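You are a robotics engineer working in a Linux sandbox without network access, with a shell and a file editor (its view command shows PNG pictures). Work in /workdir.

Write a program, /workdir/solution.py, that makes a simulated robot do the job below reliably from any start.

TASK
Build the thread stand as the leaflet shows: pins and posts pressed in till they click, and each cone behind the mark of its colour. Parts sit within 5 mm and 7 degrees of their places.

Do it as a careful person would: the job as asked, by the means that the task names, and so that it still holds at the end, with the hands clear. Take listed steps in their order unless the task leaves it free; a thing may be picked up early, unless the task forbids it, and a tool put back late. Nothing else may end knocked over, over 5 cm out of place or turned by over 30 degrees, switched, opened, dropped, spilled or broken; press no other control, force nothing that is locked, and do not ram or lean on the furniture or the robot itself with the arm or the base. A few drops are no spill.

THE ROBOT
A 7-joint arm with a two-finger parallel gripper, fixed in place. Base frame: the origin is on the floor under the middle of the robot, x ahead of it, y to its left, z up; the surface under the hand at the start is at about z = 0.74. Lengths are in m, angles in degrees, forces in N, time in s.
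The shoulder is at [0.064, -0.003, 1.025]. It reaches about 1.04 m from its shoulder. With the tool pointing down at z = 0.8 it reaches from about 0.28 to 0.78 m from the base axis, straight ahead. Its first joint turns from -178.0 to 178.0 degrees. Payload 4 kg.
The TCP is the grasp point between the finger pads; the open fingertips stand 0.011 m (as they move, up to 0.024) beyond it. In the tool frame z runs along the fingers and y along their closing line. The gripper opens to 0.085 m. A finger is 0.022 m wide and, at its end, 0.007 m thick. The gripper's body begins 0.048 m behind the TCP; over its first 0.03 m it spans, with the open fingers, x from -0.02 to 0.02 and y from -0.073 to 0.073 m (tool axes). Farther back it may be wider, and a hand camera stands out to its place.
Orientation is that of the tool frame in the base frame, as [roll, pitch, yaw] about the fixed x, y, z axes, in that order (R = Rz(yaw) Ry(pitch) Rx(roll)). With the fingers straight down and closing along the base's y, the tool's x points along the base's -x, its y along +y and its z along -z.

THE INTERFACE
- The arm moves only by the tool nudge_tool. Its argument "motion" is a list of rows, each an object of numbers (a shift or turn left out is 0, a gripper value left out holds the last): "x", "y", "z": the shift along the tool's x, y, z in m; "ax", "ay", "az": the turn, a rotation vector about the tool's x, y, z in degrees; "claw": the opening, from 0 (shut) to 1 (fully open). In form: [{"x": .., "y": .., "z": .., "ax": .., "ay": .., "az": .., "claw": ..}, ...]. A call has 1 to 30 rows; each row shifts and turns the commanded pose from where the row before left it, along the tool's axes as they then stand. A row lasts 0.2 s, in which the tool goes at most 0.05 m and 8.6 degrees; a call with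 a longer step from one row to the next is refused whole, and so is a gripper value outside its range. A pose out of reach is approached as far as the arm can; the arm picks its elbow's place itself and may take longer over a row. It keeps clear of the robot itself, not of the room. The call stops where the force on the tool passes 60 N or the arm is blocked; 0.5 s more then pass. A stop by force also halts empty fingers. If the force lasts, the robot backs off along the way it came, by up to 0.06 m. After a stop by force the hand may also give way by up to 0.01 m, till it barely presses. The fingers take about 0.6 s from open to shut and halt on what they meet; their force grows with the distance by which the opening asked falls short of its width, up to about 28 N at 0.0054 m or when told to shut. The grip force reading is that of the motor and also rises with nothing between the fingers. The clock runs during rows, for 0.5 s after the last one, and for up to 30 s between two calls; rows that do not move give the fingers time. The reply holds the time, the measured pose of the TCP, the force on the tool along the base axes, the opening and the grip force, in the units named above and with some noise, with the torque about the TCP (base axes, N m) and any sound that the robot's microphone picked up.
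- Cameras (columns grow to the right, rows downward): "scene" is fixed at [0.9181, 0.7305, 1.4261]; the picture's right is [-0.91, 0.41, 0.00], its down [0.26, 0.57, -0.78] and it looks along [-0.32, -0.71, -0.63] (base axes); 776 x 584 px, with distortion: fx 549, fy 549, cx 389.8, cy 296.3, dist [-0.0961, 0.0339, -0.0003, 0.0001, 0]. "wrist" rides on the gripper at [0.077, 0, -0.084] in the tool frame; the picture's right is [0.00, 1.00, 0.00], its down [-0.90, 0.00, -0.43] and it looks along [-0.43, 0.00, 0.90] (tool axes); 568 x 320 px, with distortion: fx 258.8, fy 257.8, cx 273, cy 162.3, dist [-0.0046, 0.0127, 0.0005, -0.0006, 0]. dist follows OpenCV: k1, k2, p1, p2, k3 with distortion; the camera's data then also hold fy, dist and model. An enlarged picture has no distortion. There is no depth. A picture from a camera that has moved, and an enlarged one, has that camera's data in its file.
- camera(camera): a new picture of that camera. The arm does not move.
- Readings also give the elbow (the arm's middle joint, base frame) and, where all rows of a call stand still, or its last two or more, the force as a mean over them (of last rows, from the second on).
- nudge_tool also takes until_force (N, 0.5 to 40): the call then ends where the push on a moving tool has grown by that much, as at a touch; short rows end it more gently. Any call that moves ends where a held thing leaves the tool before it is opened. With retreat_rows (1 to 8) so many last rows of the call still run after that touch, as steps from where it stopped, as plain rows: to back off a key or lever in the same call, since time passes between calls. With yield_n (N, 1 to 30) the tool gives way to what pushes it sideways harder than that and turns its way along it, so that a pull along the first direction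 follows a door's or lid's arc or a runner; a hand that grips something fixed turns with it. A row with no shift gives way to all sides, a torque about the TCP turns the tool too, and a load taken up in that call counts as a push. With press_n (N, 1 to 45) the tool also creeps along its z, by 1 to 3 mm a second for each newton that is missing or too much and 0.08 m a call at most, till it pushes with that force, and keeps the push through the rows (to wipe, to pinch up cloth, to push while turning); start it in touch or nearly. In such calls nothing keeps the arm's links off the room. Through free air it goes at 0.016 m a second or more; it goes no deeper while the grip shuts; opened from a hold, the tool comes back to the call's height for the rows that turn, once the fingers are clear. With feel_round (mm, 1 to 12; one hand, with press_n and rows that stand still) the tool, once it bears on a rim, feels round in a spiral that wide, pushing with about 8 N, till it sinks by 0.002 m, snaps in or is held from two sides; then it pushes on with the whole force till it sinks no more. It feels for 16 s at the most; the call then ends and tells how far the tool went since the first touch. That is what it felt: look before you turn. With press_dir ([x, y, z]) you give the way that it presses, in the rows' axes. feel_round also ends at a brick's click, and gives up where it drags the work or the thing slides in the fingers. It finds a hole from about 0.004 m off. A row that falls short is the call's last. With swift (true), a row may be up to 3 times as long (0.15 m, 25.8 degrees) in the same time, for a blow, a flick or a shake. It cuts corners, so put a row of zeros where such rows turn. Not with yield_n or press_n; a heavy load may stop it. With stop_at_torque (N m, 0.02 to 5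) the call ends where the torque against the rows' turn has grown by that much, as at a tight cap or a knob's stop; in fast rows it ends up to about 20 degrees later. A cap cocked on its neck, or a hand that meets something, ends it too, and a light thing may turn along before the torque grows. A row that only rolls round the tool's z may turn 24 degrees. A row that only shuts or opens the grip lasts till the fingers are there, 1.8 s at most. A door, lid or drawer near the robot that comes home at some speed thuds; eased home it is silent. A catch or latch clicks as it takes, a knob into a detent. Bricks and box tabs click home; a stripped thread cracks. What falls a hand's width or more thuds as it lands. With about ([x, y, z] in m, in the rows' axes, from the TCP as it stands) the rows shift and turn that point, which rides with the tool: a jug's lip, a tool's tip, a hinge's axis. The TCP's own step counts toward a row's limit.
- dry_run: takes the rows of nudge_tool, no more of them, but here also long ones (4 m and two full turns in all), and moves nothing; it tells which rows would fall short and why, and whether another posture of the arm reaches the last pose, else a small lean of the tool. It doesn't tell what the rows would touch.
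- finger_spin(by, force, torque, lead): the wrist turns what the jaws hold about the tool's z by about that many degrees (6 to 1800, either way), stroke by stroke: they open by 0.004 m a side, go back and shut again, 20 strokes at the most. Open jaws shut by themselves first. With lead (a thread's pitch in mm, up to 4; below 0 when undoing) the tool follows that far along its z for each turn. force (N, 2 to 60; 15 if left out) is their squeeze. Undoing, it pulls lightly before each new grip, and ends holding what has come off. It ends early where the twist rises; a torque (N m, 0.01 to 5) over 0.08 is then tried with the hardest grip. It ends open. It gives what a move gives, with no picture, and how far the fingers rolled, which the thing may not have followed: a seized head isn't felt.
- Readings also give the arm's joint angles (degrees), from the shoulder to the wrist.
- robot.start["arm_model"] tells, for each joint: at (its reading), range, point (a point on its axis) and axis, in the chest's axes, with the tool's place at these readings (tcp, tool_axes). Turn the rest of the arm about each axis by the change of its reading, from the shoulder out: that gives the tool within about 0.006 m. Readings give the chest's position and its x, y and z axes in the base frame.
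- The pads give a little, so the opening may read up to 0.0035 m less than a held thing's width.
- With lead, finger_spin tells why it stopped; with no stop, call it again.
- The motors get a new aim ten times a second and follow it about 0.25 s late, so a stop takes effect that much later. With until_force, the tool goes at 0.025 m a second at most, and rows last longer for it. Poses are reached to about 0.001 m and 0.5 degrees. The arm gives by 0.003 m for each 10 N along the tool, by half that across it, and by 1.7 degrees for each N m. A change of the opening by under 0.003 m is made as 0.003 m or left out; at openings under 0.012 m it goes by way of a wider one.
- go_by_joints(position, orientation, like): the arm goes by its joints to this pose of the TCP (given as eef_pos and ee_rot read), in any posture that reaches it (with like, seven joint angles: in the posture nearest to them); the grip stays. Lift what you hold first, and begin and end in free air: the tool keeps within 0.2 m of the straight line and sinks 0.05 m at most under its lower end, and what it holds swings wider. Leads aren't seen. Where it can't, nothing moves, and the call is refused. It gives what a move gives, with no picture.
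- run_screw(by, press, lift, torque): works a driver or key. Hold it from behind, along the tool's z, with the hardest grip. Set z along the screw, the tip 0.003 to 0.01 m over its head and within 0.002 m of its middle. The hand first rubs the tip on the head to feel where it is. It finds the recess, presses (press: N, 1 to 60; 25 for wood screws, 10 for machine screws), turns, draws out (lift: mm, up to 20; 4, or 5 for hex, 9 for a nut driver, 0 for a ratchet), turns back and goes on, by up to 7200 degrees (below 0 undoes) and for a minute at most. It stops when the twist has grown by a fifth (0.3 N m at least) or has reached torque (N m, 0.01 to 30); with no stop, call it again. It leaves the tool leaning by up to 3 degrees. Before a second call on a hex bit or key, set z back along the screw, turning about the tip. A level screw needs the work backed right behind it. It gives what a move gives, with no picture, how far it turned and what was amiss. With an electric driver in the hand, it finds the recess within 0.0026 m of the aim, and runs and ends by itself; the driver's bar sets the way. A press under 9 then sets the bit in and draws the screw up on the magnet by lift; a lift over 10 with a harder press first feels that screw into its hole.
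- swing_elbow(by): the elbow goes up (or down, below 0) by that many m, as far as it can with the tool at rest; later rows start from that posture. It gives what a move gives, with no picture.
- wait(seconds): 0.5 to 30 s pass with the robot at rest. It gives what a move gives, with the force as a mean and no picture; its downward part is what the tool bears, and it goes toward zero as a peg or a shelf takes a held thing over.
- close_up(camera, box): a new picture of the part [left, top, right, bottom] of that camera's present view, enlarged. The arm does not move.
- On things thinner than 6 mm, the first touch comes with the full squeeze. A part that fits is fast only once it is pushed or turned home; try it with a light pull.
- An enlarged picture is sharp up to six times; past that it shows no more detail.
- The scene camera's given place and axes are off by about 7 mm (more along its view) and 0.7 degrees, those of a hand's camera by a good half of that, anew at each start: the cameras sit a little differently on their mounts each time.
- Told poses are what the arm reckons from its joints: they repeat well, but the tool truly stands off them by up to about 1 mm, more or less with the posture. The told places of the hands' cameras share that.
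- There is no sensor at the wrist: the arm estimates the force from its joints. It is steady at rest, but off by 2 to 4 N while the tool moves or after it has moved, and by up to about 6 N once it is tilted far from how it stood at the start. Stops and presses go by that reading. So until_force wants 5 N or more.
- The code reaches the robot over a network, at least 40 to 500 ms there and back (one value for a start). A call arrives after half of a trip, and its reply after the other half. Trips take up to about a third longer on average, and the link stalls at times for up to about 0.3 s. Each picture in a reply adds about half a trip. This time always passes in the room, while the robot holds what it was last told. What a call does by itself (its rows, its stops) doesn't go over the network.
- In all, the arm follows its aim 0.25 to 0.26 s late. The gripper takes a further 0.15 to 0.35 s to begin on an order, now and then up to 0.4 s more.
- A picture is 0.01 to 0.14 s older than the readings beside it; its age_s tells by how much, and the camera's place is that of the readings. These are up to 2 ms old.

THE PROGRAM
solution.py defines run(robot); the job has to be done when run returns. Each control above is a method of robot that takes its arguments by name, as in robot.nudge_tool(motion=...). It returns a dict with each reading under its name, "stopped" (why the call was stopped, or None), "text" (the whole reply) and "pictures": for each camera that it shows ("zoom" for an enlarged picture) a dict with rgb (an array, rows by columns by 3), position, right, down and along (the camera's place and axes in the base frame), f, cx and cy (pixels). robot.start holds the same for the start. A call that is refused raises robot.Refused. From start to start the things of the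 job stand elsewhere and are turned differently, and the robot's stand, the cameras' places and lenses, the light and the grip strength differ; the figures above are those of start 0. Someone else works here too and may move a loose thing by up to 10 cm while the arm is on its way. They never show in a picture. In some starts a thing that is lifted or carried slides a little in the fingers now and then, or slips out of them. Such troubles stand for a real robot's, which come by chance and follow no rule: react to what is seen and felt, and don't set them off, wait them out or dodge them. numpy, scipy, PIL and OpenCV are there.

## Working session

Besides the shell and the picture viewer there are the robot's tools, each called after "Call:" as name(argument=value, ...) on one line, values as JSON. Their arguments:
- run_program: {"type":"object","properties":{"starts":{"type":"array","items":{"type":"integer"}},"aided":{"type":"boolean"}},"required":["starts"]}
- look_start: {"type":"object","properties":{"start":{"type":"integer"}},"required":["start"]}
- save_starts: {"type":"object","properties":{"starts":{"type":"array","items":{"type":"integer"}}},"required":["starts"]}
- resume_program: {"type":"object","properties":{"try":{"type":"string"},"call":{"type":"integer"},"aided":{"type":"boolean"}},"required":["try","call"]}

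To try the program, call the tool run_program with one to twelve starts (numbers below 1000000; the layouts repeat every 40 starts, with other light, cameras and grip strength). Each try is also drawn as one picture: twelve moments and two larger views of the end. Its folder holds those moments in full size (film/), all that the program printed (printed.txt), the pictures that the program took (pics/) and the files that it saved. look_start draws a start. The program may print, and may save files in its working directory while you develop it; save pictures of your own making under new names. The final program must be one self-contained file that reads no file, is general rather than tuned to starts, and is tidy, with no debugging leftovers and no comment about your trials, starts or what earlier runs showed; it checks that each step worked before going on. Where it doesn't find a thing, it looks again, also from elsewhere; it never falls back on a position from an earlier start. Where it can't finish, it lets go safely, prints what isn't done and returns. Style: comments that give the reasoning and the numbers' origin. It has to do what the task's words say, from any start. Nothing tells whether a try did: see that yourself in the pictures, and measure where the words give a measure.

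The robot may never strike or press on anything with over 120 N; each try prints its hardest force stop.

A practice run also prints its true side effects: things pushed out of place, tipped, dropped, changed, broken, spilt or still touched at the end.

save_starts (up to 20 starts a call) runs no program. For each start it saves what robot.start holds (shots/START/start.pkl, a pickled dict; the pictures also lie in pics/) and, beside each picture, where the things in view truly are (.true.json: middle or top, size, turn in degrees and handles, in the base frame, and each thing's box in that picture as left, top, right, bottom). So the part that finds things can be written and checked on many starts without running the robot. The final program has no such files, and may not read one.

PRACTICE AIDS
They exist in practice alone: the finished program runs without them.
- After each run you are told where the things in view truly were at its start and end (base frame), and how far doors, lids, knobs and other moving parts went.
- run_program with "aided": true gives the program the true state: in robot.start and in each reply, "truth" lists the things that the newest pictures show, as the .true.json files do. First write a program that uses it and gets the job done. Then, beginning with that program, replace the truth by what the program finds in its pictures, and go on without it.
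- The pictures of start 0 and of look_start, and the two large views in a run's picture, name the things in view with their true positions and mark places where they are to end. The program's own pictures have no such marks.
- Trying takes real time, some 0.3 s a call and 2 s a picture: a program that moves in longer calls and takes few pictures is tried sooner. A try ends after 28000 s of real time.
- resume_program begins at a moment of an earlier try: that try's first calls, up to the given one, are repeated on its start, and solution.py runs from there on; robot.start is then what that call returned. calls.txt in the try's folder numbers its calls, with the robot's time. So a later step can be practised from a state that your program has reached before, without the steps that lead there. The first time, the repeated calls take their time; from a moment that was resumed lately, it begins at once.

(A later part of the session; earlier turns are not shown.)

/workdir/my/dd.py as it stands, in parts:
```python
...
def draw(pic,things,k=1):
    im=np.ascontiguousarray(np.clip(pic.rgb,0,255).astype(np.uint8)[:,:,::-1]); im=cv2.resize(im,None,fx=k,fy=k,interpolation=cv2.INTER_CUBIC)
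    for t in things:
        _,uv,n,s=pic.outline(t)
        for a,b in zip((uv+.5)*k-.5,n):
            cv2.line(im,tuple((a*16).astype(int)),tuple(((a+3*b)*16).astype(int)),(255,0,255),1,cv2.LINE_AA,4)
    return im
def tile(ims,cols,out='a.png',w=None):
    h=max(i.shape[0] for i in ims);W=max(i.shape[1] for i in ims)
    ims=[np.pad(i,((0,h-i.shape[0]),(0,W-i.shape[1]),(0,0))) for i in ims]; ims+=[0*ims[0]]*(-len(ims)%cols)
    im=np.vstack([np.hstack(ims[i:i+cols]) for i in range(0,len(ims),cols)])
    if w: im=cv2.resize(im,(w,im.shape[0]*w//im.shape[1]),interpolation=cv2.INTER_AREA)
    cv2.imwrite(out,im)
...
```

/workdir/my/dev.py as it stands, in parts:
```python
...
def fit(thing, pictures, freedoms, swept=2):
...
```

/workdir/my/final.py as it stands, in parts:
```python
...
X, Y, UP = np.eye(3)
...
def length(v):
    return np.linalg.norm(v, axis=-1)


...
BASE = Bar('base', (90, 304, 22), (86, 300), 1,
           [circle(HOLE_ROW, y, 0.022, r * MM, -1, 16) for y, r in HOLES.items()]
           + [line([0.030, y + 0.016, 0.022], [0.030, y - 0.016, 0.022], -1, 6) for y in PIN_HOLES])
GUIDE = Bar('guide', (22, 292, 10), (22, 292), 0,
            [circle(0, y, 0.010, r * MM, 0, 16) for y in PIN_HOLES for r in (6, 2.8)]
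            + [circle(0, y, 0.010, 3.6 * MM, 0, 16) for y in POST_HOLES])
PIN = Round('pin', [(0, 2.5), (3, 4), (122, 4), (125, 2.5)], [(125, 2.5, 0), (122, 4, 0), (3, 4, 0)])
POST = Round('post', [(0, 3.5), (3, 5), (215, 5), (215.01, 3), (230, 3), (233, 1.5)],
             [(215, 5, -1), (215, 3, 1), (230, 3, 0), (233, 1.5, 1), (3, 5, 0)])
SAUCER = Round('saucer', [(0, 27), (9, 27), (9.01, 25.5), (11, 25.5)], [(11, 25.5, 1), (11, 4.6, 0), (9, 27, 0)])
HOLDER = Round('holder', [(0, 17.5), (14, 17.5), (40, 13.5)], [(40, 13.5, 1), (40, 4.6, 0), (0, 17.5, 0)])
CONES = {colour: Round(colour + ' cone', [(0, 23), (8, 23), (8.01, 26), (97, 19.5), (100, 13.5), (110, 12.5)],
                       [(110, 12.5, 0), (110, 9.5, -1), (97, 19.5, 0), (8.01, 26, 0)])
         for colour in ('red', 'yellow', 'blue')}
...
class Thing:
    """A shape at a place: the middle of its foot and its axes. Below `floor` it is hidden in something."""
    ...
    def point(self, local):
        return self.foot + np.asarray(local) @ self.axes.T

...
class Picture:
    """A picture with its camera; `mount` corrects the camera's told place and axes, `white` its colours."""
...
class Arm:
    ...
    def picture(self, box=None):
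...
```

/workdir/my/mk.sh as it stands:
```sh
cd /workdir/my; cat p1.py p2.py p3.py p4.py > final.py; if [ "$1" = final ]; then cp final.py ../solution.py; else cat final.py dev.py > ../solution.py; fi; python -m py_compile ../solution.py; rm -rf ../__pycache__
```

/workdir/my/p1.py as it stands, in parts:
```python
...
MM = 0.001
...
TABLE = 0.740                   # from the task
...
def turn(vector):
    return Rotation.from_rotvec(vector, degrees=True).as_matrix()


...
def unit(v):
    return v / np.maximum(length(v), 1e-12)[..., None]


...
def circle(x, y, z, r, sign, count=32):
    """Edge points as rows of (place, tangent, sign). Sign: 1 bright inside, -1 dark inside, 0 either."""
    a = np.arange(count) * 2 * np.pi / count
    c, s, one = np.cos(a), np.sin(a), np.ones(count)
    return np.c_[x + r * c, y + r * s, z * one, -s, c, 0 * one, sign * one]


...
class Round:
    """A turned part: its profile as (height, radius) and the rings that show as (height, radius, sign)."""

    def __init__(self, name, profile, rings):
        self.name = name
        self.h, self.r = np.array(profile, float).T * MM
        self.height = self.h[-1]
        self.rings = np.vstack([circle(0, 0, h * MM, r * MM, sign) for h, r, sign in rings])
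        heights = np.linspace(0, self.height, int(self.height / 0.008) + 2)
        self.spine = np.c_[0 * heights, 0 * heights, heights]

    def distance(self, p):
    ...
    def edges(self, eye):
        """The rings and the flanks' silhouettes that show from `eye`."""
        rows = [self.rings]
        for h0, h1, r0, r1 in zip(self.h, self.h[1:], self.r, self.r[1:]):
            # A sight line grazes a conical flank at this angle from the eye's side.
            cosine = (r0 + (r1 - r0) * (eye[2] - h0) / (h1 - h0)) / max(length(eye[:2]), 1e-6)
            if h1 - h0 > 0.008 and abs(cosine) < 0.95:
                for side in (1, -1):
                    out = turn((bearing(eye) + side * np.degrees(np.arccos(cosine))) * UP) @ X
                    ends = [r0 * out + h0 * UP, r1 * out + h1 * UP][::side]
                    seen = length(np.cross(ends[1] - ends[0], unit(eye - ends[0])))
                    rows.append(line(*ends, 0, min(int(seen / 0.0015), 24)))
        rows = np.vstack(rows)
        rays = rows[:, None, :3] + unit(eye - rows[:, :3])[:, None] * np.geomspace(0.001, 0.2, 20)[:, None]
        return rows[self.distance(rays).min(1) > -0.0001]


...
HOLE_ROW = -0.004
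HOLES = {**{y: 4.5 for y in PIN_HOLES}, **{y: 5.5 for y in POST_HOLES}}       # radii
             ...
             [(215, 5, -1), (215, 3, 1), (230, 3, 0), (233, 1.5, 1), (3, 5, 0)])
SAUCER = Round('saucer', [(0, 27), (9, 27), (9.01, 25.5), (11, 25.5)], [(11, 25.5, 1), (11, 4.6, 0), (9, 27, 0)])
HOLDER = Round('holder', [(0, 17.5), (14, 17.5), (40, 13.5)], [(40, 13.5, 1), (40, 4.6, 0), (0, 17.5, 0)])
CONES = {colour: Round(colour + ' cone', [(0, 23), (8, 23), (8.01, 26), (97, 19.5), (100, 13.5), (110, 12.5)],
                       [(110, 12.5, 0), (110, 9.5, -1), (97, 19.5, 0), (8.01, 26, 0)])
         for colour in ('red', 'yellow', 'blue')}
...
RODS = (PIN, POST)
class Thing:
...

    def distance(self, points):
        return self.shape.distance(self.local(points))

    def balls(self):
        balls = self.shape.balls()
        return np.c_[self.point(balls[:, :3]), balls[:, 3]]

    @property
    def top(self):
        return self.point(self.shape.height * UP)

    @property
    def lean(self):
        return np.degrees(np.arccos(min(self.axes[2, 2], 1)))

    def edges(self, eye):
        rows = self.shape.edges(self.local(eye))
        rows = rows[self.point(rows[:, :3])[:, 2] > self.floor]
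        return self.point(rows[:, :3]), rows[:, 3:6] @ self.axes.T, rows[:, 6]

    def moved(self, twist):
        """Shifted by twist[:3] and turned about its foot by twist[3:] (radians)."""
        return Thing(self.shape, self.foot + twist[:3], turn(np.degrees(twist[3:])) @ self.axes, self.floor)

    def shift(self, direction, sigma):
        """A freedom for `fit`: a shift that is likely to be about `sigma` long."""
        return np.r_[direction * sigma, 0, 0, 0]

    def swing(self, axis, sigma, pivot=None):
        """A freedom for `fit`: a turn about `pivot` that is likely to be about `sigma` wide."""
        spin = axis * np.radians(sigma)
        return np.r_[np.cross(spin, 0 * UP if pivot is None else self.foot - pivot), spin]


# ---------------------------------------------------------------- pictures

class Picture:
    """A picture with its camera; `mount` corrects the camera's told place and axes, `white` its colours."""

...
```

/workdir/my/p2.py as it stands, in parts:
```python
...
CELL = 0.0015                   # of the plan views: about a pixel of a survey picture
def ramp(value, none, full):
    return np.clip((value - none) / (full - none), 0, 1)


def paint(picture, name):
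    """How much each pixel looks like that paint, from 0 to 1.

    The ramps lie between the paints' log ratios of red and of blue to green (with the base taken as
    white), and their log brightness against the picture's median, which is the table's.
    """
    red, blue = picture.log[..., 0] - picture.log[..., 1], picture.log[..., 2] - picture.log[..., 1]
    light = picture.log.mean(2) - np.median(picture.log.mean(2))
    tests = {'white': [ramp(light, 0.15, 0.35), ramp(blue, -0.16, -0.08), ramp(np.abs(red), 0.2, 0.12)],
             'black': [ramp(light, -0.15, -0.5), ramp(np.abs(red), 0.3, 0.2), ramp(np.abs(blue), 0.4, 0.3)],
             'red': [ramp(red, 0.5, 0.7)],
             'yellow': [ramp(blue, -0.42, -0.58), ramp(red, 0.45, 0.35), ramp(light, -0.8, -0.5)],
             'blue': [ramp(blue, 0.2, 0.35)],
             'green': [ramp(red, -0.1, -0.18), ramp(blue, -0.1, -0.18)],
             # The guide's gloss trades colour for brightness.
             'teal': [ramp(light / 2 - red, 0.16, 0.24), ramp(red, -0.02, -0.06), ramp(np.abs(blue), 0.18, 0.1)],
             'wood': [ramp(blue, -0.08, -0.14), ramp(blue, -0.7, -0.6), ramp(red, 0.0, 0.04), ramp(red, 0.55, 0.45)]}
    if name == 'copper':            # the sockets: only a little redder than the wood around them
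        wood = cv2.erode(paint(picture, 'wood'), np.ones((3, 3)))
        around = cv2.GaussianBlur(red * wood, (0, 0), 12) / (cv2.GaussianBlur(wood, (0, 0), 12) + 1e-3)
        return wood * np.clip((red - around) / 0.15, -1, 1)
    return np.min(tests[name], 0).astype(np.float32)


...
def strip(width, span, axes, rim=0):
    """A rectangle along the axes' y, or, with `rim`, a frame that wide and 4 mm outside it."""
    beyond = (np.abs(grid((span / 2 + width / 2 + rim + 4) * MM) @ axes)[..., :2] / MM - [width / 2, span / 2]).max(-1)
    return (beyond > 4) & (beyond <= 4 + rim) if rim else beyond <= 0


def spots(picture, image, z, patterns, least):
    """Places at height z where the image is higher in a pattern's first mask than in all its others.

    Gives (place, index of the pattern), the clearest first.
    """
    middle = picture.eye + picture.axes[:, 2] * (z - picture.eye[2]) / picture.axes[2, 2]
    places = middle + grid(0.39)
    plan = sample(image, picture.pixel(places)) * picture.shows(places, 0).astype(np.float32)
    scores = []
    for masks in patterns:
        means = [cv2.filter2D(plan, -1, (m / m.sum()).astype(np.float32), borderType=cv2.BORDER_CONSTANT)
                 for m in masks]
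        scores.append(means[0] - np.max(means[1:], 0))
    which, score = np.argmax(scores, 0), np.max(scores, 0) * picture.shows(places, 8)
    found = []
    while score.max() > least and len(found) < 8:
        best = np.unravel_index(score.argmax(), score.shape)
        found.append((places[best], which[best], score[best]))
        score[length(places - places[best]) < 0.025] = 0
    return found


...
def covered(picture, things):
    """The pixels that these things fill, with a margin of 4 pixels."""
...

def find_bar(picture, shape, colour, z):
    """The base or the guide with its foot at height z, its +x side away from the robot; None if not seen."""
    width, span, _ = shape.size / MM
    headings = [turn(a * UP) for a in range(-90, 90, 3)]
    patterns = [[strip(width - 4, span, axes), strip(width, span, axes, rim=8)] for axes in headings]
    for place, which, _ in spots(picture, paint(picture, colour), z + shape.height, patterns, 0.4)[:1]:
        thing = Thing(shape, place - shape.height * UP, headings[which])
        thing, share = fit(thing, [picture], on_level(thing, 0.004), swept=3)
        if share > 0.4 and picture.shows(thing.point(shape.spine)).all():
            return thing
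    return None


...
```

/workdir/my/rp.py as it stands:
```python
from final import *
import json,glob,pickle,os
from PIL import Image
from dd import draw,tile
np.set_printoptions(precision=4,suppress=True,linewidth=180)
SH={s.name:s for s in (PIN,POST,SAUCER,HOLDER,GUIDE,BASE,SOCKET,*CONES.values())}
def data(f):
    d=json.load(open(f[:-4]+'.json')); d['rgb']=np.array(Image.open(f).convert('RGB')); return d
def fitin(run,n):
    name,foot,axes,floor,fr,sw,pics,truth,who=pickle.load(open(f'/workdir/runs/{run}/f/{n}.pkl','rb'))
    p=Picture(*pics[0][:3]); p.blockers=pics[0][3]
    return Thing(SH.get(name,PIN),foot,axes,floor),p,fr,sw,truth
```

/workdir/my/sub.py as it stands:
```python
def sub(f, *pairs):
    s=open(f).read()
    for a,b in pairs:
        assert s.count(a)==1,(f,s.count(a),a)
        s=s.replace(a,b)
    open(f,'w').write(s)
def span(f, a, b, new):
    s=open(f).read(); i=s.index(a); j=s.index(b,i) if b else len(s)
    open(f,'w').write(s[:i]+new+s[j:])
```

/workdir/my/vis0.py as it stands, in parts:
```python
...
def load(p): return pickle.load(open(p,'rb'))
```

```bash
cd /workdir/my; cat > dr.py <<'E'
from rp import *
NM={'spool pin':PIN,'tall post':POST,'felted saucer':SAUCER,'cone holder':HOLDER,'thread guide':GUIDE,'thread stand base':BASE,**{c+' overlocker cone':s for c,s in CONES.items()}}
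def drops(run='020'):
    for f in sorted(glob.glob(f'/workdir/runs/{run}_*/drop*.pkl'),key=lambda f:(f.split('/')[-2],int(f.split('drop')[-1][:-4]))):
        name,at,pics,known=pickle.load(open(f,'rb')); P=[]
        for d,m,w,b,tr in pics:
            p=Picture(d,m,w); p.blockers=b; p.truth=tr; P.append(p)
        known=[Thing(SH[n],*r) for n,*r in known]
        yield f.split('/')[-2][-3:]+'_'+f.split('drop')[-1][:-4],SH[name],at,P,known
if __name__=='__main__':
    seen={}; out={}
    for key,shape,at,P,known in drops():
        T={tuple(t['centre']):t for p in P for t in p.truth if NM.get(t['name']) is shape}
        old=seen.setdefault((key[:3],shape.name),[])
        new=[t for c,t in T.items() if not any(k.shape is shape and length(k.point(k.shape.height/2*UP)-c)<.008 for k in known) and not any(length(np.array(c)-o)<.01 for o in old)]
        old+=[np.array(t['centre']) for t in new]
        out.setdefault(shape.name.split()[-1],[]).append('%s z%.2f>'%(key,at[2])+'|'.join('%d,%d,%d t%d'%(*np.array(t['centre'])*1e3,t['tilt']) for t in new))
    for k,v in out.items(): print(k,'; '.join(v))
E
python dr.py
```

```text
pin 130_1 z1.00>721,113,766 t90; 130_2 z0.91>607,105,744 t90; 131_1 z0.95>750,187,810 t0; 131_2 z0.90>670,-18,766 t90; 132_1 z0.94>865,-89,744 t90; 132_2 z0.91>515,-98,744 t90; 133_1 z0.90>595,10,756 t102; 133_2 z0.91>674,-154,766 t90; 134_1 z1.00>659,115,766 t90; 134_2 z0.92>576,194,810 t0; 135_1 z0.87>862,-91,744 t90; 135_2 z0.91>729,108,766 t90; 135_3 z0.91>676,-95,766 t90
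saucer 130_3 z0.86>745,-217,753 t0; 130_4 z0.83>658,-217,753 t0; 130_5 z0.89>596,-173,751 t12; 131_3 z0.86>743,-215,753 t0; 131_4 z0.93>675,-10,774 t16; 131_5 z0.90>685,-88,772 t10; 132_3 z0.85>750,-225,753 t0; 132_4 z0.93>653,-10,767 t0; 132_5 z0.93>624,-100,758 t30; 133_3 z0.86>749,-218,753 t0; 133_4 z0.90>577,-116,745 t180; 133_5 z0.90>683,-87,771 t9; 134_3 z0.81>750,-224,753 t0; 134_4 z0.83>657,-210,753 t0; 134_5 z0.93>678,-87,767 t0; 135_4 z0.90>686,71,772 t9; 135_5 z0.90>685,-8,767 t0; 135_6 z0.85>573,-217,753 t0
holder 130_6 z0.81>565,257,768 t0; 130_7 z0.93>660,159,772 t40; 130_8 z0.95>652,-59,782 t0; 131_6 z0.94>657,58,782 t0; 131_7 z0.92>660,239,768 t0; 131_8 z0.83>750,247,768 t0; 132_6 z0.91>682,68,782 t0; 132_7 z0.93>745,-87,756 t98; 132_8 z0.84>685,249,768 t0; 133_6 z0.92>577,42,760 t0; 133_7 z0.94>650,19,782 t0; 133_8 z0.87>757,250,768 t0; 134_6 z0.84>747,261,768 t0|657,269,768 t0|567,276,768 t0; 134_7 z0.84>; 134_8 z0.95>710,113,782 t0; 135_7 z0.92>565,117,760 t0; 135_8 z0.83>659,245,768 t0; 135_9 z0.85>747,223,768 t0
cone 130_9 z1.00>562,-34,763 t94; 130_10 z0.94>652,229,771 t94; 130_11 z0.97>1458,1261,23 t94; 131_9 z1.00>502,68,762 t94; 131_10 z1.00>570,-164,763 t94; 131_11 z0.89>749,326,803 t0; 132_9 z0.95>658,317,803 t0; 132_10 z0.97>1757,-5,23 t94; 132_11 z0.88>762,335,803 t0; 133_9 z0.94>668,338,803 t0; 133_10 z0.92>589,284,803 t0; 133_11 z0.91>758,338,803 t0; 134_9 z0.90>664,349,803 t0; 134_10 z0.90>574,356,803 t0; 134_11 z1.00>591,200,770 t93; 135_10 z1.00>529,-108,763 t94; 135_11 z1.00>537,0,763 t94; 135_12 z0.91>735,292,803 t0
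post 130_12 z1.01>681,159,765 t97; 130_13 z1.02>728,-326,869 t23; 131_12 z1.01>690,-305,864 t0|703,69,767 t90; 131_13 z1.00>667,-144,879 t0; 132_12 z1.02>688,-313,864 t5|581,-97,749 t92; 132_13 z1.02>708,-444,760 t99; 133_12 z1.02>; 133_13 z1.01>; 134_12 z1.02>690,-305,864 t0|620,148,750 t87; 134_13 z0.97>685,-144,866 t0; 135_13 z1.02>621,130,750 t87; 135_14 z0.99>697,-309,864 t5
guide 130_14 z0.97>707,10,767 t0; 131_14 z1.02>637,103,769 t7; 132_14 z0.82>659,-361,761 t0; 134_14 z0.89>658,-218,764 t0; 135_15 z0.96>614,-27,745 t0
```

View /workdir/runs/020_start131/film.png

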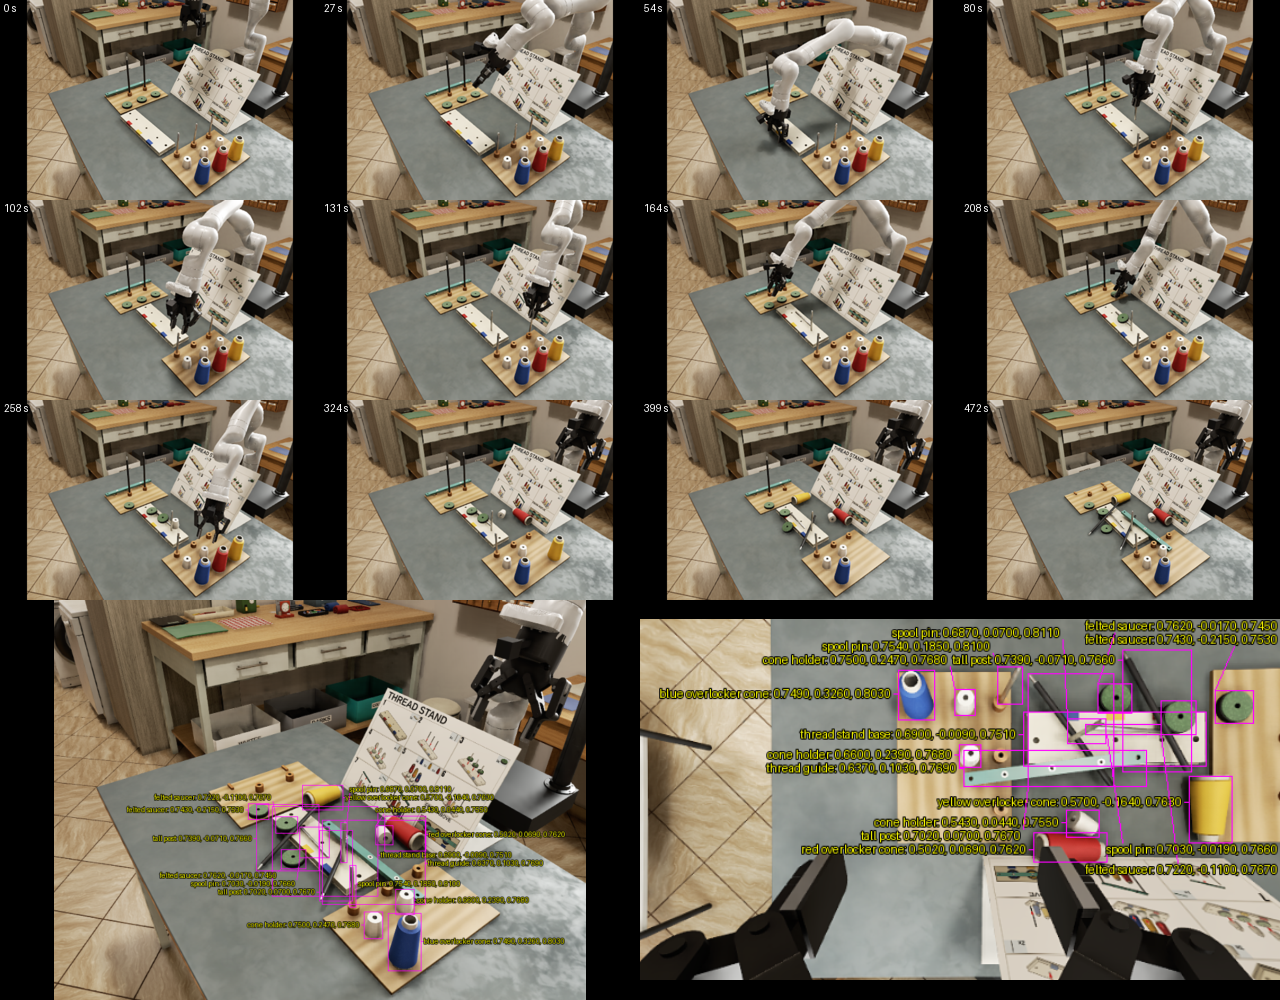

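```bash
cd /workdir/my; cat > d2.py <<'E'
from dr import *
D={k:(s,at,P,kn) for k,s,at,P,kn in drops()}
ims=[]
for k in ['130_2','133_2','133_4','132_7','131_6','134_12']:
    s,at,P,kn=D[k]; p=P[0]; print(k,p.rgb.shape,p.focal)
    ims.append(draw(p,[]))
tile(ims,2,'a.png')
E
python d2.py
```

```text
130_2 (319, 568, 3) [386. 386.]
133_2 (319, 568, 3) [386. 386.]
133_4 (319, 568, 3) [386. 386.]
132_7 (319, 568, 3) [386. 386.]
131_6 (319, 568, 3) [386. 386.]
134_12 (319, 568, 3) [386. 386.]
```

View /workdir/my/a.png

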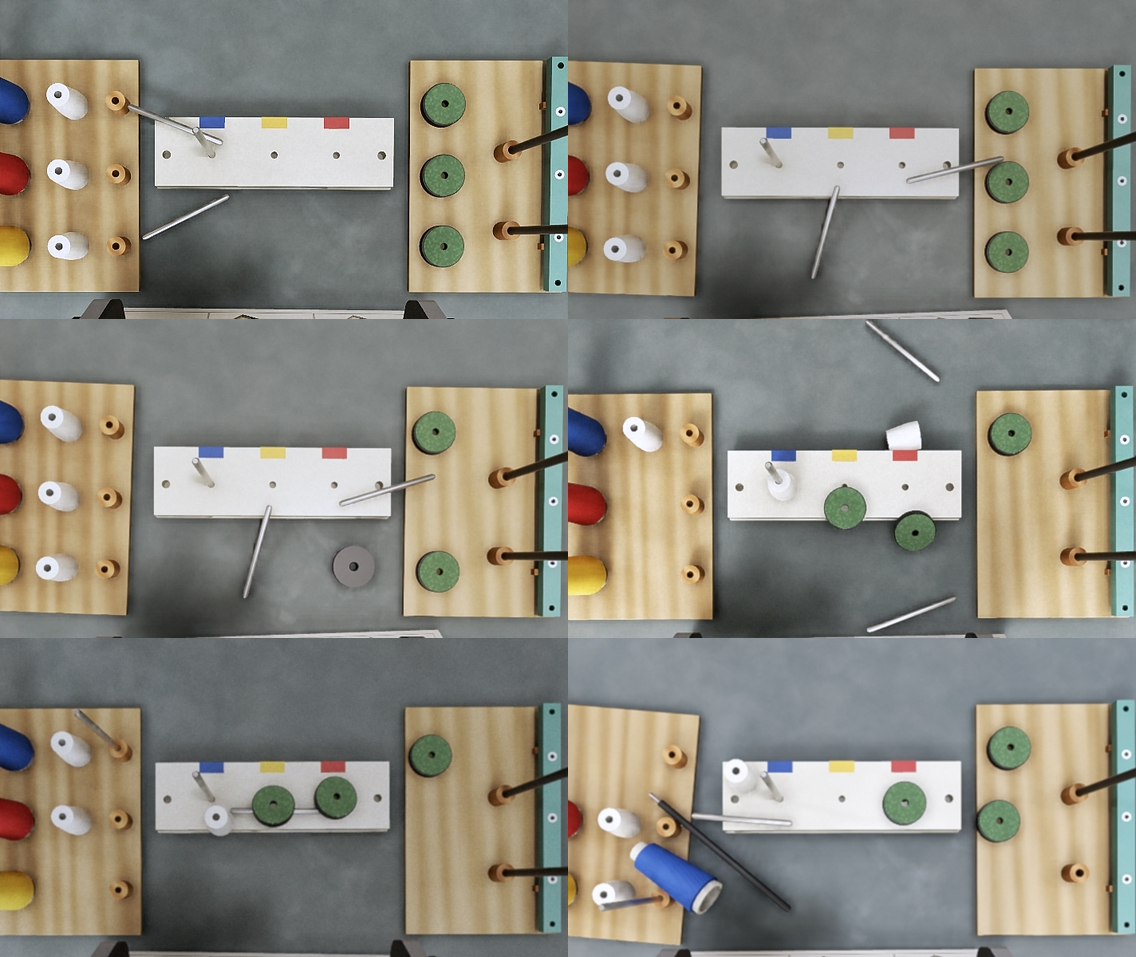

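```bash
cd /workdir/my; mkdir -p bak; cp p?.py dev.py bak/; python - <<'E'
from sub import *
sub('p1.py',
('''    """A turned part: its profile as (height, radius) and the rings that show as (height, radius, sign)."""

    def __init__(self, name, profile, rings):''','''    """A turned part: its profile as (height, radius), the rings that show as (height, radius, sign),
    and the radii of those that show only on its underside."""

    def __init__(self, name, profile, rings, underside=()):'''),
('''        heights = np.linspace(0, self.height, int''','''        self.underside = [circle(0, 0, 0, r * MM, 0) for r in underside]
        heights = np.linspace(0, self.height, int'''),
("rows = [self.rings]\n","rows = [self.rings] + (self.underside if eye[2] < 0 else [])\n"),
("[(11, 25.5, 1), (11, 4.6, 0), (9, 27, 0)])","[(11, 25.5, 1), (11, 4.6, 0), (9, 27, 0)],\n               underside=(27, 4.6))"),
("[(40, 13.5, 1), (40, 4.6, 0), (0, 17.5, 0)])","[(40, 13.5, 1), (40, 4.6, 0), (0, 17.5, 0)],\n               underside=(4.6,))"),
("(97, 19.5, 0), (8.01, 26, 0)])","(97, 19.5, 0), (8.01, 26, 0)], underside=(23,))"),
("""    @property
    def lean(self):
        return np.degrees(np.arccos(min(self.axes[2, 2], 1)))
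""","""    @property
    def middle(self):
        return self.point(self.shape.height / 2 * UP)

    @property
    def lowest(self):
        balls = self.balls()
        return (balls[:, 2] - balls[:, 3]).min()

    @property
    def lean(self):
        return np.degrees(np.arccos(np.clip(self.axes[2, 2], -1, 1)))
"""),
("""

# ---------------------------------------------------------------- pictures
""","""

def centred(shape, middle, axes):
    return Thing(shape, middle - shape.height / 2 * axes[:, 2], axes)


# ---------------------------------------------------------------- pictures
"""))
sub('p2.py',
("""             'black': [ramp(light, -0.15, -0.5), ramp(np.abs(red), 0.3, 0.2), ramp(np.abs(blue), 0.4, 0.3)],
""",""),
("""    return np.min(tests[name], 0)""","""    if name == 'thin':              # bare rods and holes have no colour: they just differ from what is around
        around = np.log(cv2.medianBlur(np.clip(picture.rgb, 0, 255).astype(np.uint8), 21) + 12.0)
        return ramp(np.abs(picture.log - around).max(2), 0.04, 0.25).astype(np.float32)
    return np.min(tests[name], 0)"""),
("    Gives (place, index of the pattern), the clearest first.","    Gives (place, index of the pattern), the clearest first."),
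("""        found.append((places[best], which[best], score[best]))
        score[length(places - places[best]) < 0.025] = 0
""","""        found.append((places[best], which[best], score[best]))
        score[length(places - places[best]) < max(0.025, 0.4 * CELL * len(patterns[0][0]))] = 0
"""),
('''def find_bar(''','''# How each part shows from above when it has fallen: a paint, the width and length (mm) of the patch that
# has it, and the angles between its axis and the vertical that go with that look.
FALLEN = {PIN: [('thin', 6, 120, [90])],
          POST: [('thin', 7, 220, [90])],
          SAUCER: [('green', 36, 36, [0]), ('thin', 6, 6, [180])],
          HOLDER: [('white', 26, 32, [90, 0, 180]), ('thin', 6, 6, [0, 180])],
          GUIDE: [('teal', 18, 280, [0])],
          **{cone: [(colour, 40, 84, [90, 0])] for colour, cone in CONES.items()}}


def find_fallen(picture, shape, others, base):
    """Spots where a fallen part may be; for each, the ways in which it may lie there."""
    holes = [Thing(Round('hole', [(0, 5), (1, 5)], [(0, 5, 0)]), base.point([HOLE_ROW, y, BASE.height])) for y in HOLES]
    for colour, width, span, leans in FALLEN[shape]:
        image = paint(picture, colour) * ~covered(picture, others + ([base] if colour == 'white' else holes))
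        headings = [turn(a * UP) for a in range(-90, 90, 1 + 300 // span)]     # 3 mm apart at the ends
        patterns = [[strip(width, span, axes), strip(width, span, axes, rim=5)] for axes in headings]
        for place, which, score in spots(picture, image, TABLE + 0.02, patterns, 0.3)[:3]:
            ways = range(0, 360, 45 if shape is HOLDER else 180)
            yield [centred(shape, place, headings[which] @ turn(way * UP) @ turn(lean * X))
                   for lean in leans for way in (ways if lean == 90 else [0])], score


def measure_fallen(guess, pictures):
    """The pose near a rough guess that fits the pictures, and its share. The first is taken from above."""
    sight = unit(guess.middle - pictures[0].eye)
    across = unit(np.cross(sight, guess.axes[:, 1 if guess.lean < 45 or guess.lean > 135 else 2]))
    along = np.cross(sight, across)
    part, _ = fit(guess, pictures[:1], [guess.shift(across, 0.004), guess.shift(along, 0.006),
                                        guess.swing(sight, 0.25 / reach_of(guess), guess.middle)], swept=3)
    for wide in (1, 0.3):
        tilts = [part.swing(axis, 8 * wide, part.middle) for axis in (across, along)]
        part, share = fit(part, pictures, [part.shift(sight, 0.01 * wide), *tilts, part.shift(across, 0.002),
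                                           part.shift(along, 0.002), part.swing(sight, 2, part.middle)], swept=3)
    return part, share


def reach_of(thing):
    return length(thing.balls()[:, :3] - thing.middle).max()


def find_bar('''))
E
sh mk.sh; cat > d3.py <<'E'
from dr import *
import time
hist={}
for key,shape,at,P,known in drops():
    old=hist.setdefault(key[:3],[]); res=[]
    T={tuple(t['centre']):t for p in P for t in p.truth if NM.get(t['name']) is shape}
    new=[t for c,t in T.items() if not any(k.shape is shape and length(k.middle-c)<.008 for k in known) and not any(length(np.array(c)-o)<.01 for o in old)]
    old+=[np.array(t['centre']) for t in new]
    if not new or new[0]['centre'][2]<.7 or (shape in RODS and all(t['tilt']<45 for t in new)): continue
    t0=time.time()
    for p in P:
        r=[]
        for g,score in find_fallen(p,shape,known[:-1],known[-1]):
            d=min(length((g[0].middle-t['centre'])[:2]) for t in new)
            o=any(length((g[0].middle-c)[:2])<.025 for c in old)
            r.append('%s%.2f'%('*%d:'%(d*1e3) if d<.025 else 'o' if o else '',score))
        res.append(' '.join(r))
    print(key,shape.name[:6],'t%d'%new[-1]['tilt'],' | '.join(res))
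print(time.time()-t0)
E
python d3.py
```

```text
130_1 pin t90 0.79 0.77 0.75 | 0.82 0.72 0.72
130_2 pin t90 0.78 0.77 0.75 | 0.80 0.72 0.69
130_3 saucer t0 *1:0.75 *0:0.91 0.82 0.82 | *2:0.75 *1:0.93 0.90 0.87
130_4 saucer t0 *0:0.75 o0.75 o0.90 0.83 *2:0.82 | o0.75 *2:0.74 o0.93 *1:0.92 0.85
130_5 saucer t12 o0.75 o0.75 *2:0.71 o0.91 o0.90 *2:0.89 | *1:0.77 o0.75 o0.75 o0.91 *1:0.90 o0.83
130_6 holder t0 *2:0.81 0.76 0.57 0.81 0.80 0.79 | *9:0.76 o0.92 o0.91 o0.90
130_7 holder t40 *2:0.92 o0.78 o0.93 o0.92 o0.90 | o0.81 *3:0.78 0.76 0.81 0.80 0.80
130_8 holder t0 o0.93 o0.78 0.32 o0.92 o0.91 o0.91 | 0.41 0.41 0.40 o0.89 o0.89 o0.83
130_9 red co t94 *3:0.88 | *19:0.70 0.40
130_10 yellow t94 *0:0.83 | *9:0.80
130_12 post t97 0.77 *4:0.65 0.64 | 0.71 0.62 *13:0.60
130_14 guide t0 *11:0.92 0.54 0.49 | *13:0.89 0.52 0.47
131_2 pin t90 0.80 0.75 0.73 | 0.70 0.69 0.69
131_3 saucer t0 *1:0.78 *0:0.96 0.84 0.82 | *1:0.79 *1:0.97 0.93 0.89
131_4 saucer t16 o0.78 *4:0.69 o0.96 0.92 0.90 | o0.78 *9:0.72 *11:0.98 o0.97 0.82
131_5 saucer t10 o0.79 *4:0.71 o0.68 o0.97 0.91 *7:0.91 | o0.78 o0.73 *10:0.63 o0.98 o0.97 *10:0.90
131_6 holder t0 o0.96 o0.91 0.91 | 0.70 0.51 0.48 o0.98 0.84 0.83
131_7 holder t0 *1:0.89 0.63 0.50 o0.97 0.84 0.83 | *10:0.76 *17:0.32 o0.96 0.93 o0.90
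131_8 holder t0 o0.88 *1:0.83 0.65 o0.96 0.83 0.82 | *4:0.79 o0.77 *24:0.43 o0.96 o0.92 0.91
131_9 red co t94 *4:0.90 | *6:0.80
131_10 yellow t94 *1:0.87 | *1:0.88
131_11 blue c t0 *15:0.59 | *8:0.59
131_12 post t90 0.85 0.72 0.64 | 0.54 0.54 0.53
131_14 guide t7 *9:0.91 0.54 o0.47 | *3:0.88 o0.57 0.48
132_1 pin t90 0.78 0.78 0.76 | 0.84 0.83 0.81
132_2 pin t90 0.79 0.78 0.74 | 0.84 0.78 0.78
132_3 saucer t0 *1:0.78 *1:0.95 0.77 0.77 | *1:0.78 *1:0.95 0.87 0.86
132_4 saucer t0 o0.79 *1:0.67 o0.95 *1:0.94 0.87 | o0.78 *5:0.68 o0.96 *5:0.95 0.77
132_5 saucer t30 o0.79 *5:0.76 o0.68 o0.95 o0.94 *2:0.93 | *2:0.80 o0.77 o0.67 o0.95 o0.94 *2:0.94
132_6 holder t0 o0.96 o0.94 o0.94 | 0.58 0.56 0.42 o0.95 0.82 0.82
132_7 holder t98 *0:0.86 o0.96 o0.95 o0.92 | *3:0.93 0.54 0.45 o0.95 o0.95 o0.93
132_8 holder t0 o0.94 *0:0.89 0.60 o0.96 0.84 0.83 | o0.85 *10:0.75 *18:0.35 o0.95 o0.95 o0.94
132_9 red co t0 *14:0.35 | *13:0.62
132_11 blue c t0 *15:0.61 | *11:0.53
132_12 post t92 0.76 *6:0.65 0.61 | 0.83 0.75 *2:0.64
132_13 post t99 0.74 o0.63 *3:0.61 | 0.75 0.74 0.71
132_14 guide t0 *8:0.86 0.57 0.43 | *8:0.86 0.49 0.47
133_1 pin t102 0.81 0.77 0.75 | 0.79 0.69 0.67
133_2 pin t90 0.82 0.78 0.78 | o0.65 0.64 0.61
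133_3 saucer t0 *1:0.79 *0:0.86 0.84 0.82 | *0:0.80 *0:0.96 0.93 0.93
133_4 saucer t180 o0.80 *2:0.99 o0.96 0.93 | o0.79 o0.91 *0:0.90 0.84
133_5 saucer t9 o0.80 *4:0.70 o0.99 o0.97 0.94 | o0.79 *6:0.71 *8:0.96 o0.95 o0.91
133_6 holder t0 *0:0.75 o1.00 o0.96 0.93 | 0.77 *9:0.71 0.66 0.81 0.81 0.81
133_7 holder t0 o0.72 o1.00 o0.96 0.92 | o0.62 0.35 o0.98 o0.91 o0.91
133_8 holder t0 *6:0.82 0.76 o0.70 o0.97 o0.84 0.84 | o0.75 *12:0.75 o0.99 o0.96 0.94
133_9 red co t0 *12:0.43 | 
133_10 yellow t0  | *7:0.76
133_11 blue c t0 *17:0.62 | 
134_1 pin t90 0.67 0.57 0.54 | 0.79 0.79 0.77
134_3 saucer t0 *2:0.76 *1:0.98 0.84 0.83 | *2:0.78 *0:0.98 0.94 0.92
134_4 saucer t0 o0.76 *2:0.75 o0.98 *2:0.98 0.84 | o0.78 *2:0.77 o0.98 *1:0.98 0.93
134_5 saucer t0 o0.78 o0.77 *2:0.63 o0.98 o0.98 0.92 | o0.76 o0.75 *6:0.62 o0.98 o0.98 *7:0.90
134_6 holder t0 *3:0.83 0.72 0.65 0.85 0.84 0.84 | *11:0.75 *15:0.54 *17:0.40 o0.98 o0.98 0.93
134_8 holder t0 o0.76 o0.75 0.38 o0.98 o0.98 0.93 | o0.88 o0.83 0.73 0.85 0.83 0.82
134_9 red co t0 *11:0.42 | 
134_10 yellow t0 *12:0.39 | 
134_11 blue c t93 *8:0.64 | *9:0.61 0.38
134_12 post t87 0.70 0.69 0.55 | 0.52 0.50 0.50
134_14 guide t0 *8:0.69 0.40 0.38 | *11:0.76 0.46 0.39
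135_1 pin t90 0.83 0.81 0.79 | 0.78 0.77 0.71
135_2 pin t90 0.75 0.75 0.74 | 0.80 0.77 0.72
135_3 pin t90 0.76 0.75 0.75 | 0.81 0.79 0.72
135_4 saucer t9 *8:0.56 0.86 0.85 0.84 | *13:0.55 *7:0.95 0.84 0.84
135_5 saucer t0 *4:0.59 o0.55 0.87 0.86 0.86 | *8:0.57 *8:0.95 0.82 0.79
135_6 saucer t0 *0:0.71 o0.58 o0.90 *0:0.89 0.82 | *0:0.71 o0.60 o0.55 *1:0.93 o0.92 0.88
135_7 holder t0 *5:0.65 0.38 o0.35 o0.92 0.90 0.89 | *8:0.67 0.61 0.51 o0.96 o0.95 0.82
135_8 holder t0 *1:0.88 o0.68 0.59 o0.96 o0.95 0.82 | *10:0.75 o0.65 0.39 o0.93 0.87 0.87
135_9 holder t0 o0.88 *2:0.81 o0.68 o0.96 o0.95 0.85 | *5:0.78 o0.74 o0.66 o0.92 0.87 0.87
135_10 red co t94 *2:0.92 | *3:0.78
135_11 yellow t94 *0:0.91 | *3:0.84
135_12 blue c t0 *13:0.57 | *16:0.85
135_13 post t87 0.77 0.74 0.73 | 0.65 0.59 0.54
135_15 guide t0 *1:0.93 0.50 0.49 | 0.79 0.38
3.8436102867126465
```

```bash
cd /workdir/my; cat > d2.py <<'E'
from dr import *
D={k:(s,at,P,kn) for k,s,at,P,kn in drops()}
ims=[]
for k,i in [('130_2',0),('133_2',1),('135_3',0)]:
    s,at,P,kn=D[k]; p=P[i]
    im=draw(p,[g[0] for g,_ in find_fallen(p,s,kn[:-1],kn[-1])]); ims.append(im)
    ims.append(np.repeat((paint(p,'thin')*~covered(p,kn[:-1])*255).astype(np.uint8)[:,:,None],3,2))
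tile(ims,2,'a.png')
E
python d2.py
```

```text
(no output)
```

View /workdir/my/a.png

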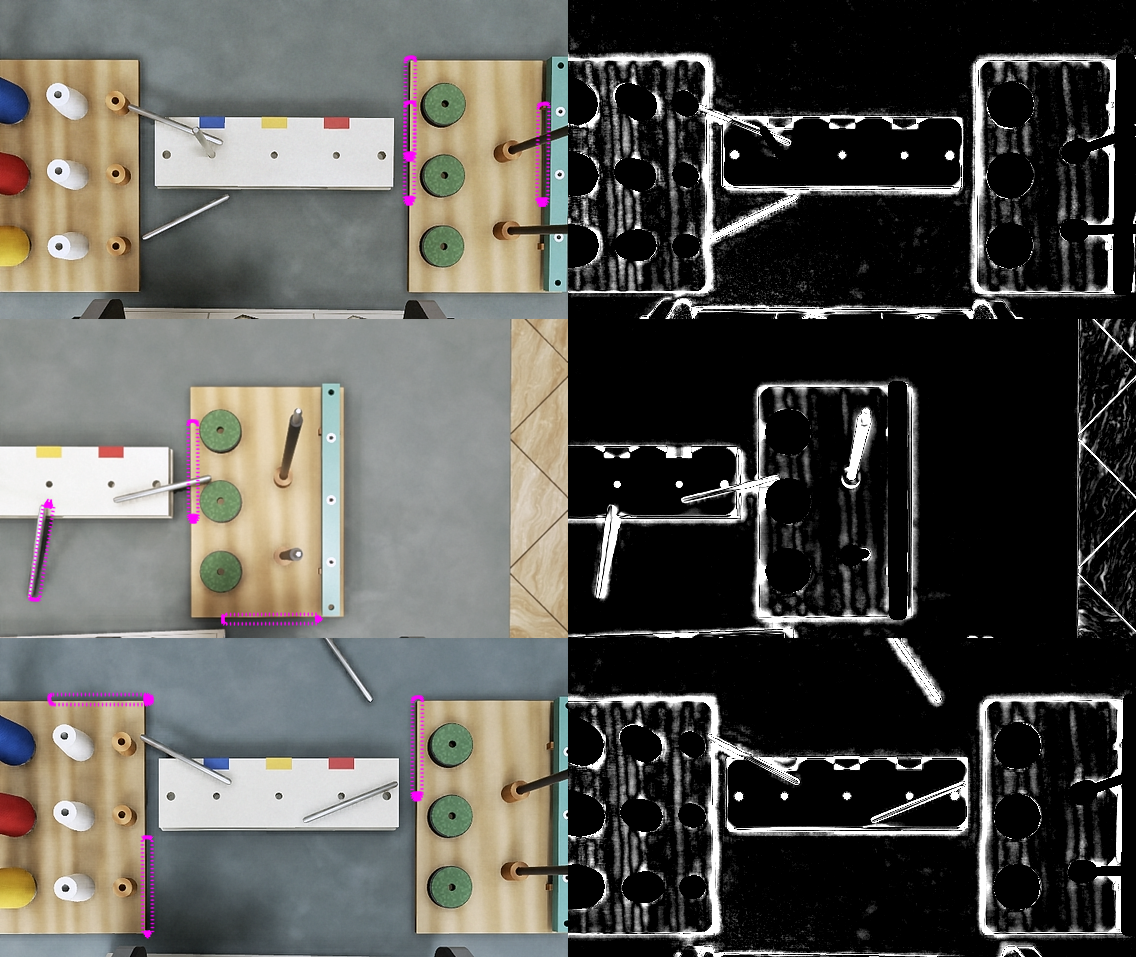

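```bash
cd /workdir/my; python - <<'E'
from sub import *
span('p2.py',"    if name == 'thin':","    return np.min(tests[name], 0)",
'''    if name == 'thin':              # bare rods and holes: unlike both sides 9 pixels (10 mm) off, which are alike
        log, scores = cv2.GaussianBlur(picture.log, (0, 0), 0.8), []
        for step in ((0, 9), (6, 6), (9, 0), (6, -6)):
            one, other = np.roll(log, step, (0, 1)), np.roll(log, np.negative(step), (0, 1))
            scores.append(np.minimum(length(log - one), length(log - other)) - length(one - other))
        return ramp(np.max(scores, 0), 0.02, 0.35).astype(np.float32)
''')
sub('p2.py',("score in spots(picture, image, TABLE + 0.02, patterns, 0.3)[:3]","score in spots(picture, image, TABLE + 0.02, patterns, 0.2)[:3]"))
E
sh mk.sh; sed -i 's/^    t0=time.time()/    if shape not in RODS and not (shape is HOLDER and new[0]["centre"][2]>.775) and new[-1]["tilt"]<170: continue\n    t0=time.time()/; s/find_fallen(p,shape,known\[:-1\],known\[-1\])/find_fallen(p,shape,known[:-1]+[centred(SAUCER,o,np.eye(3)) for o in old[:-len(new)] if shape not in RODS],known[-1])/' d3.py; python d3.py; python d2.py
```

```text
130_1 pin t90 0.71 0.69 0.69 | *5:0.46 0.40 0.37
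130_2 pin t90 0.70 0.70 0.68 | *10:0.57 o0.46 0.42
130_8 holder t0 0.32 0.31 0.30 0.99 0.91 0.90 | 0.41 0.41 0.40 0.95 0.94 0.93
130_12 post t97 *4:0.70 0.68 0.54 | *14:0.64 0.42 0.31
131_2 pin t90 0.73 0.73 0.68 | 0.71 *19:0.60 0.55
131_6 holder t0 *11:0.24 0.24 0.23 0.97 0.94 0.91 | 0.70 0.51 0.48 0.96 0.95 *21:0.92
131_12 post t90 0.77 *5:0.73 0.64 | *7:0.50 0.33 0.29
132_1 pin t90 0.58 *8:0.54 0.50 | *17:0.70 0.64 0.53
132_2 pin t90 *3:0.68 0.67 0.64 | *7:0.78 0.67 o0.64
132_6 holder t0 0.26 0.25 0.25 0.95 0.94 0.93 | 0.58 0.56 0.42 0.92 0.91 0.90
132_12 post t92 *7:0.67 0.42 0.40 | *3:0.72 0.65 0.51
132_13 post t99 *2:0.73 o0.57 0.49 | 0.64 0.46 0.39
133_1 pin t102 *1:0.68 0.67 0.66 | *9:0.83 0.71 0.50
133_2 pin t90 0.72 0.69 0.68 | o0.82 0.69 0.54
133_4 saucer t180 0.99 0.98 *0:0.97 | *2:0.98 0.93 0.93
133_7 holder t0 0.29 0.28 *19:0.25 0.96 0.94 0.94 | 0.35 0.29 0.29 0.94 0.93 0.93
134_1 pin t90 *10:0.44 0.33 0.31 | 0.68 0.66 0.62
134_8 holder t0 0.38 *20:0.27 0.27 0.92 0.92 0.91 | 0.73 0.67 0.60 0.91 0.90 0.89
134_12 post t87 0.56 0.45 *11:0.44 | 0.56 0.40 0.33
135_1 pin t90 0.61 0.61 0.60 | 0.38 *22:0.36 0.34
135_2 pin t90 0.71 0.66 0.64 | 0.39 0.36 0.35
135_3 pin t90 *5:0.67 0.65 0.64 | *3:0.55 0.52 0.52
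135_13 post t87 0.63 0.56 0.40 | o0.44 0.42 0.36
3.3524601459503174
```

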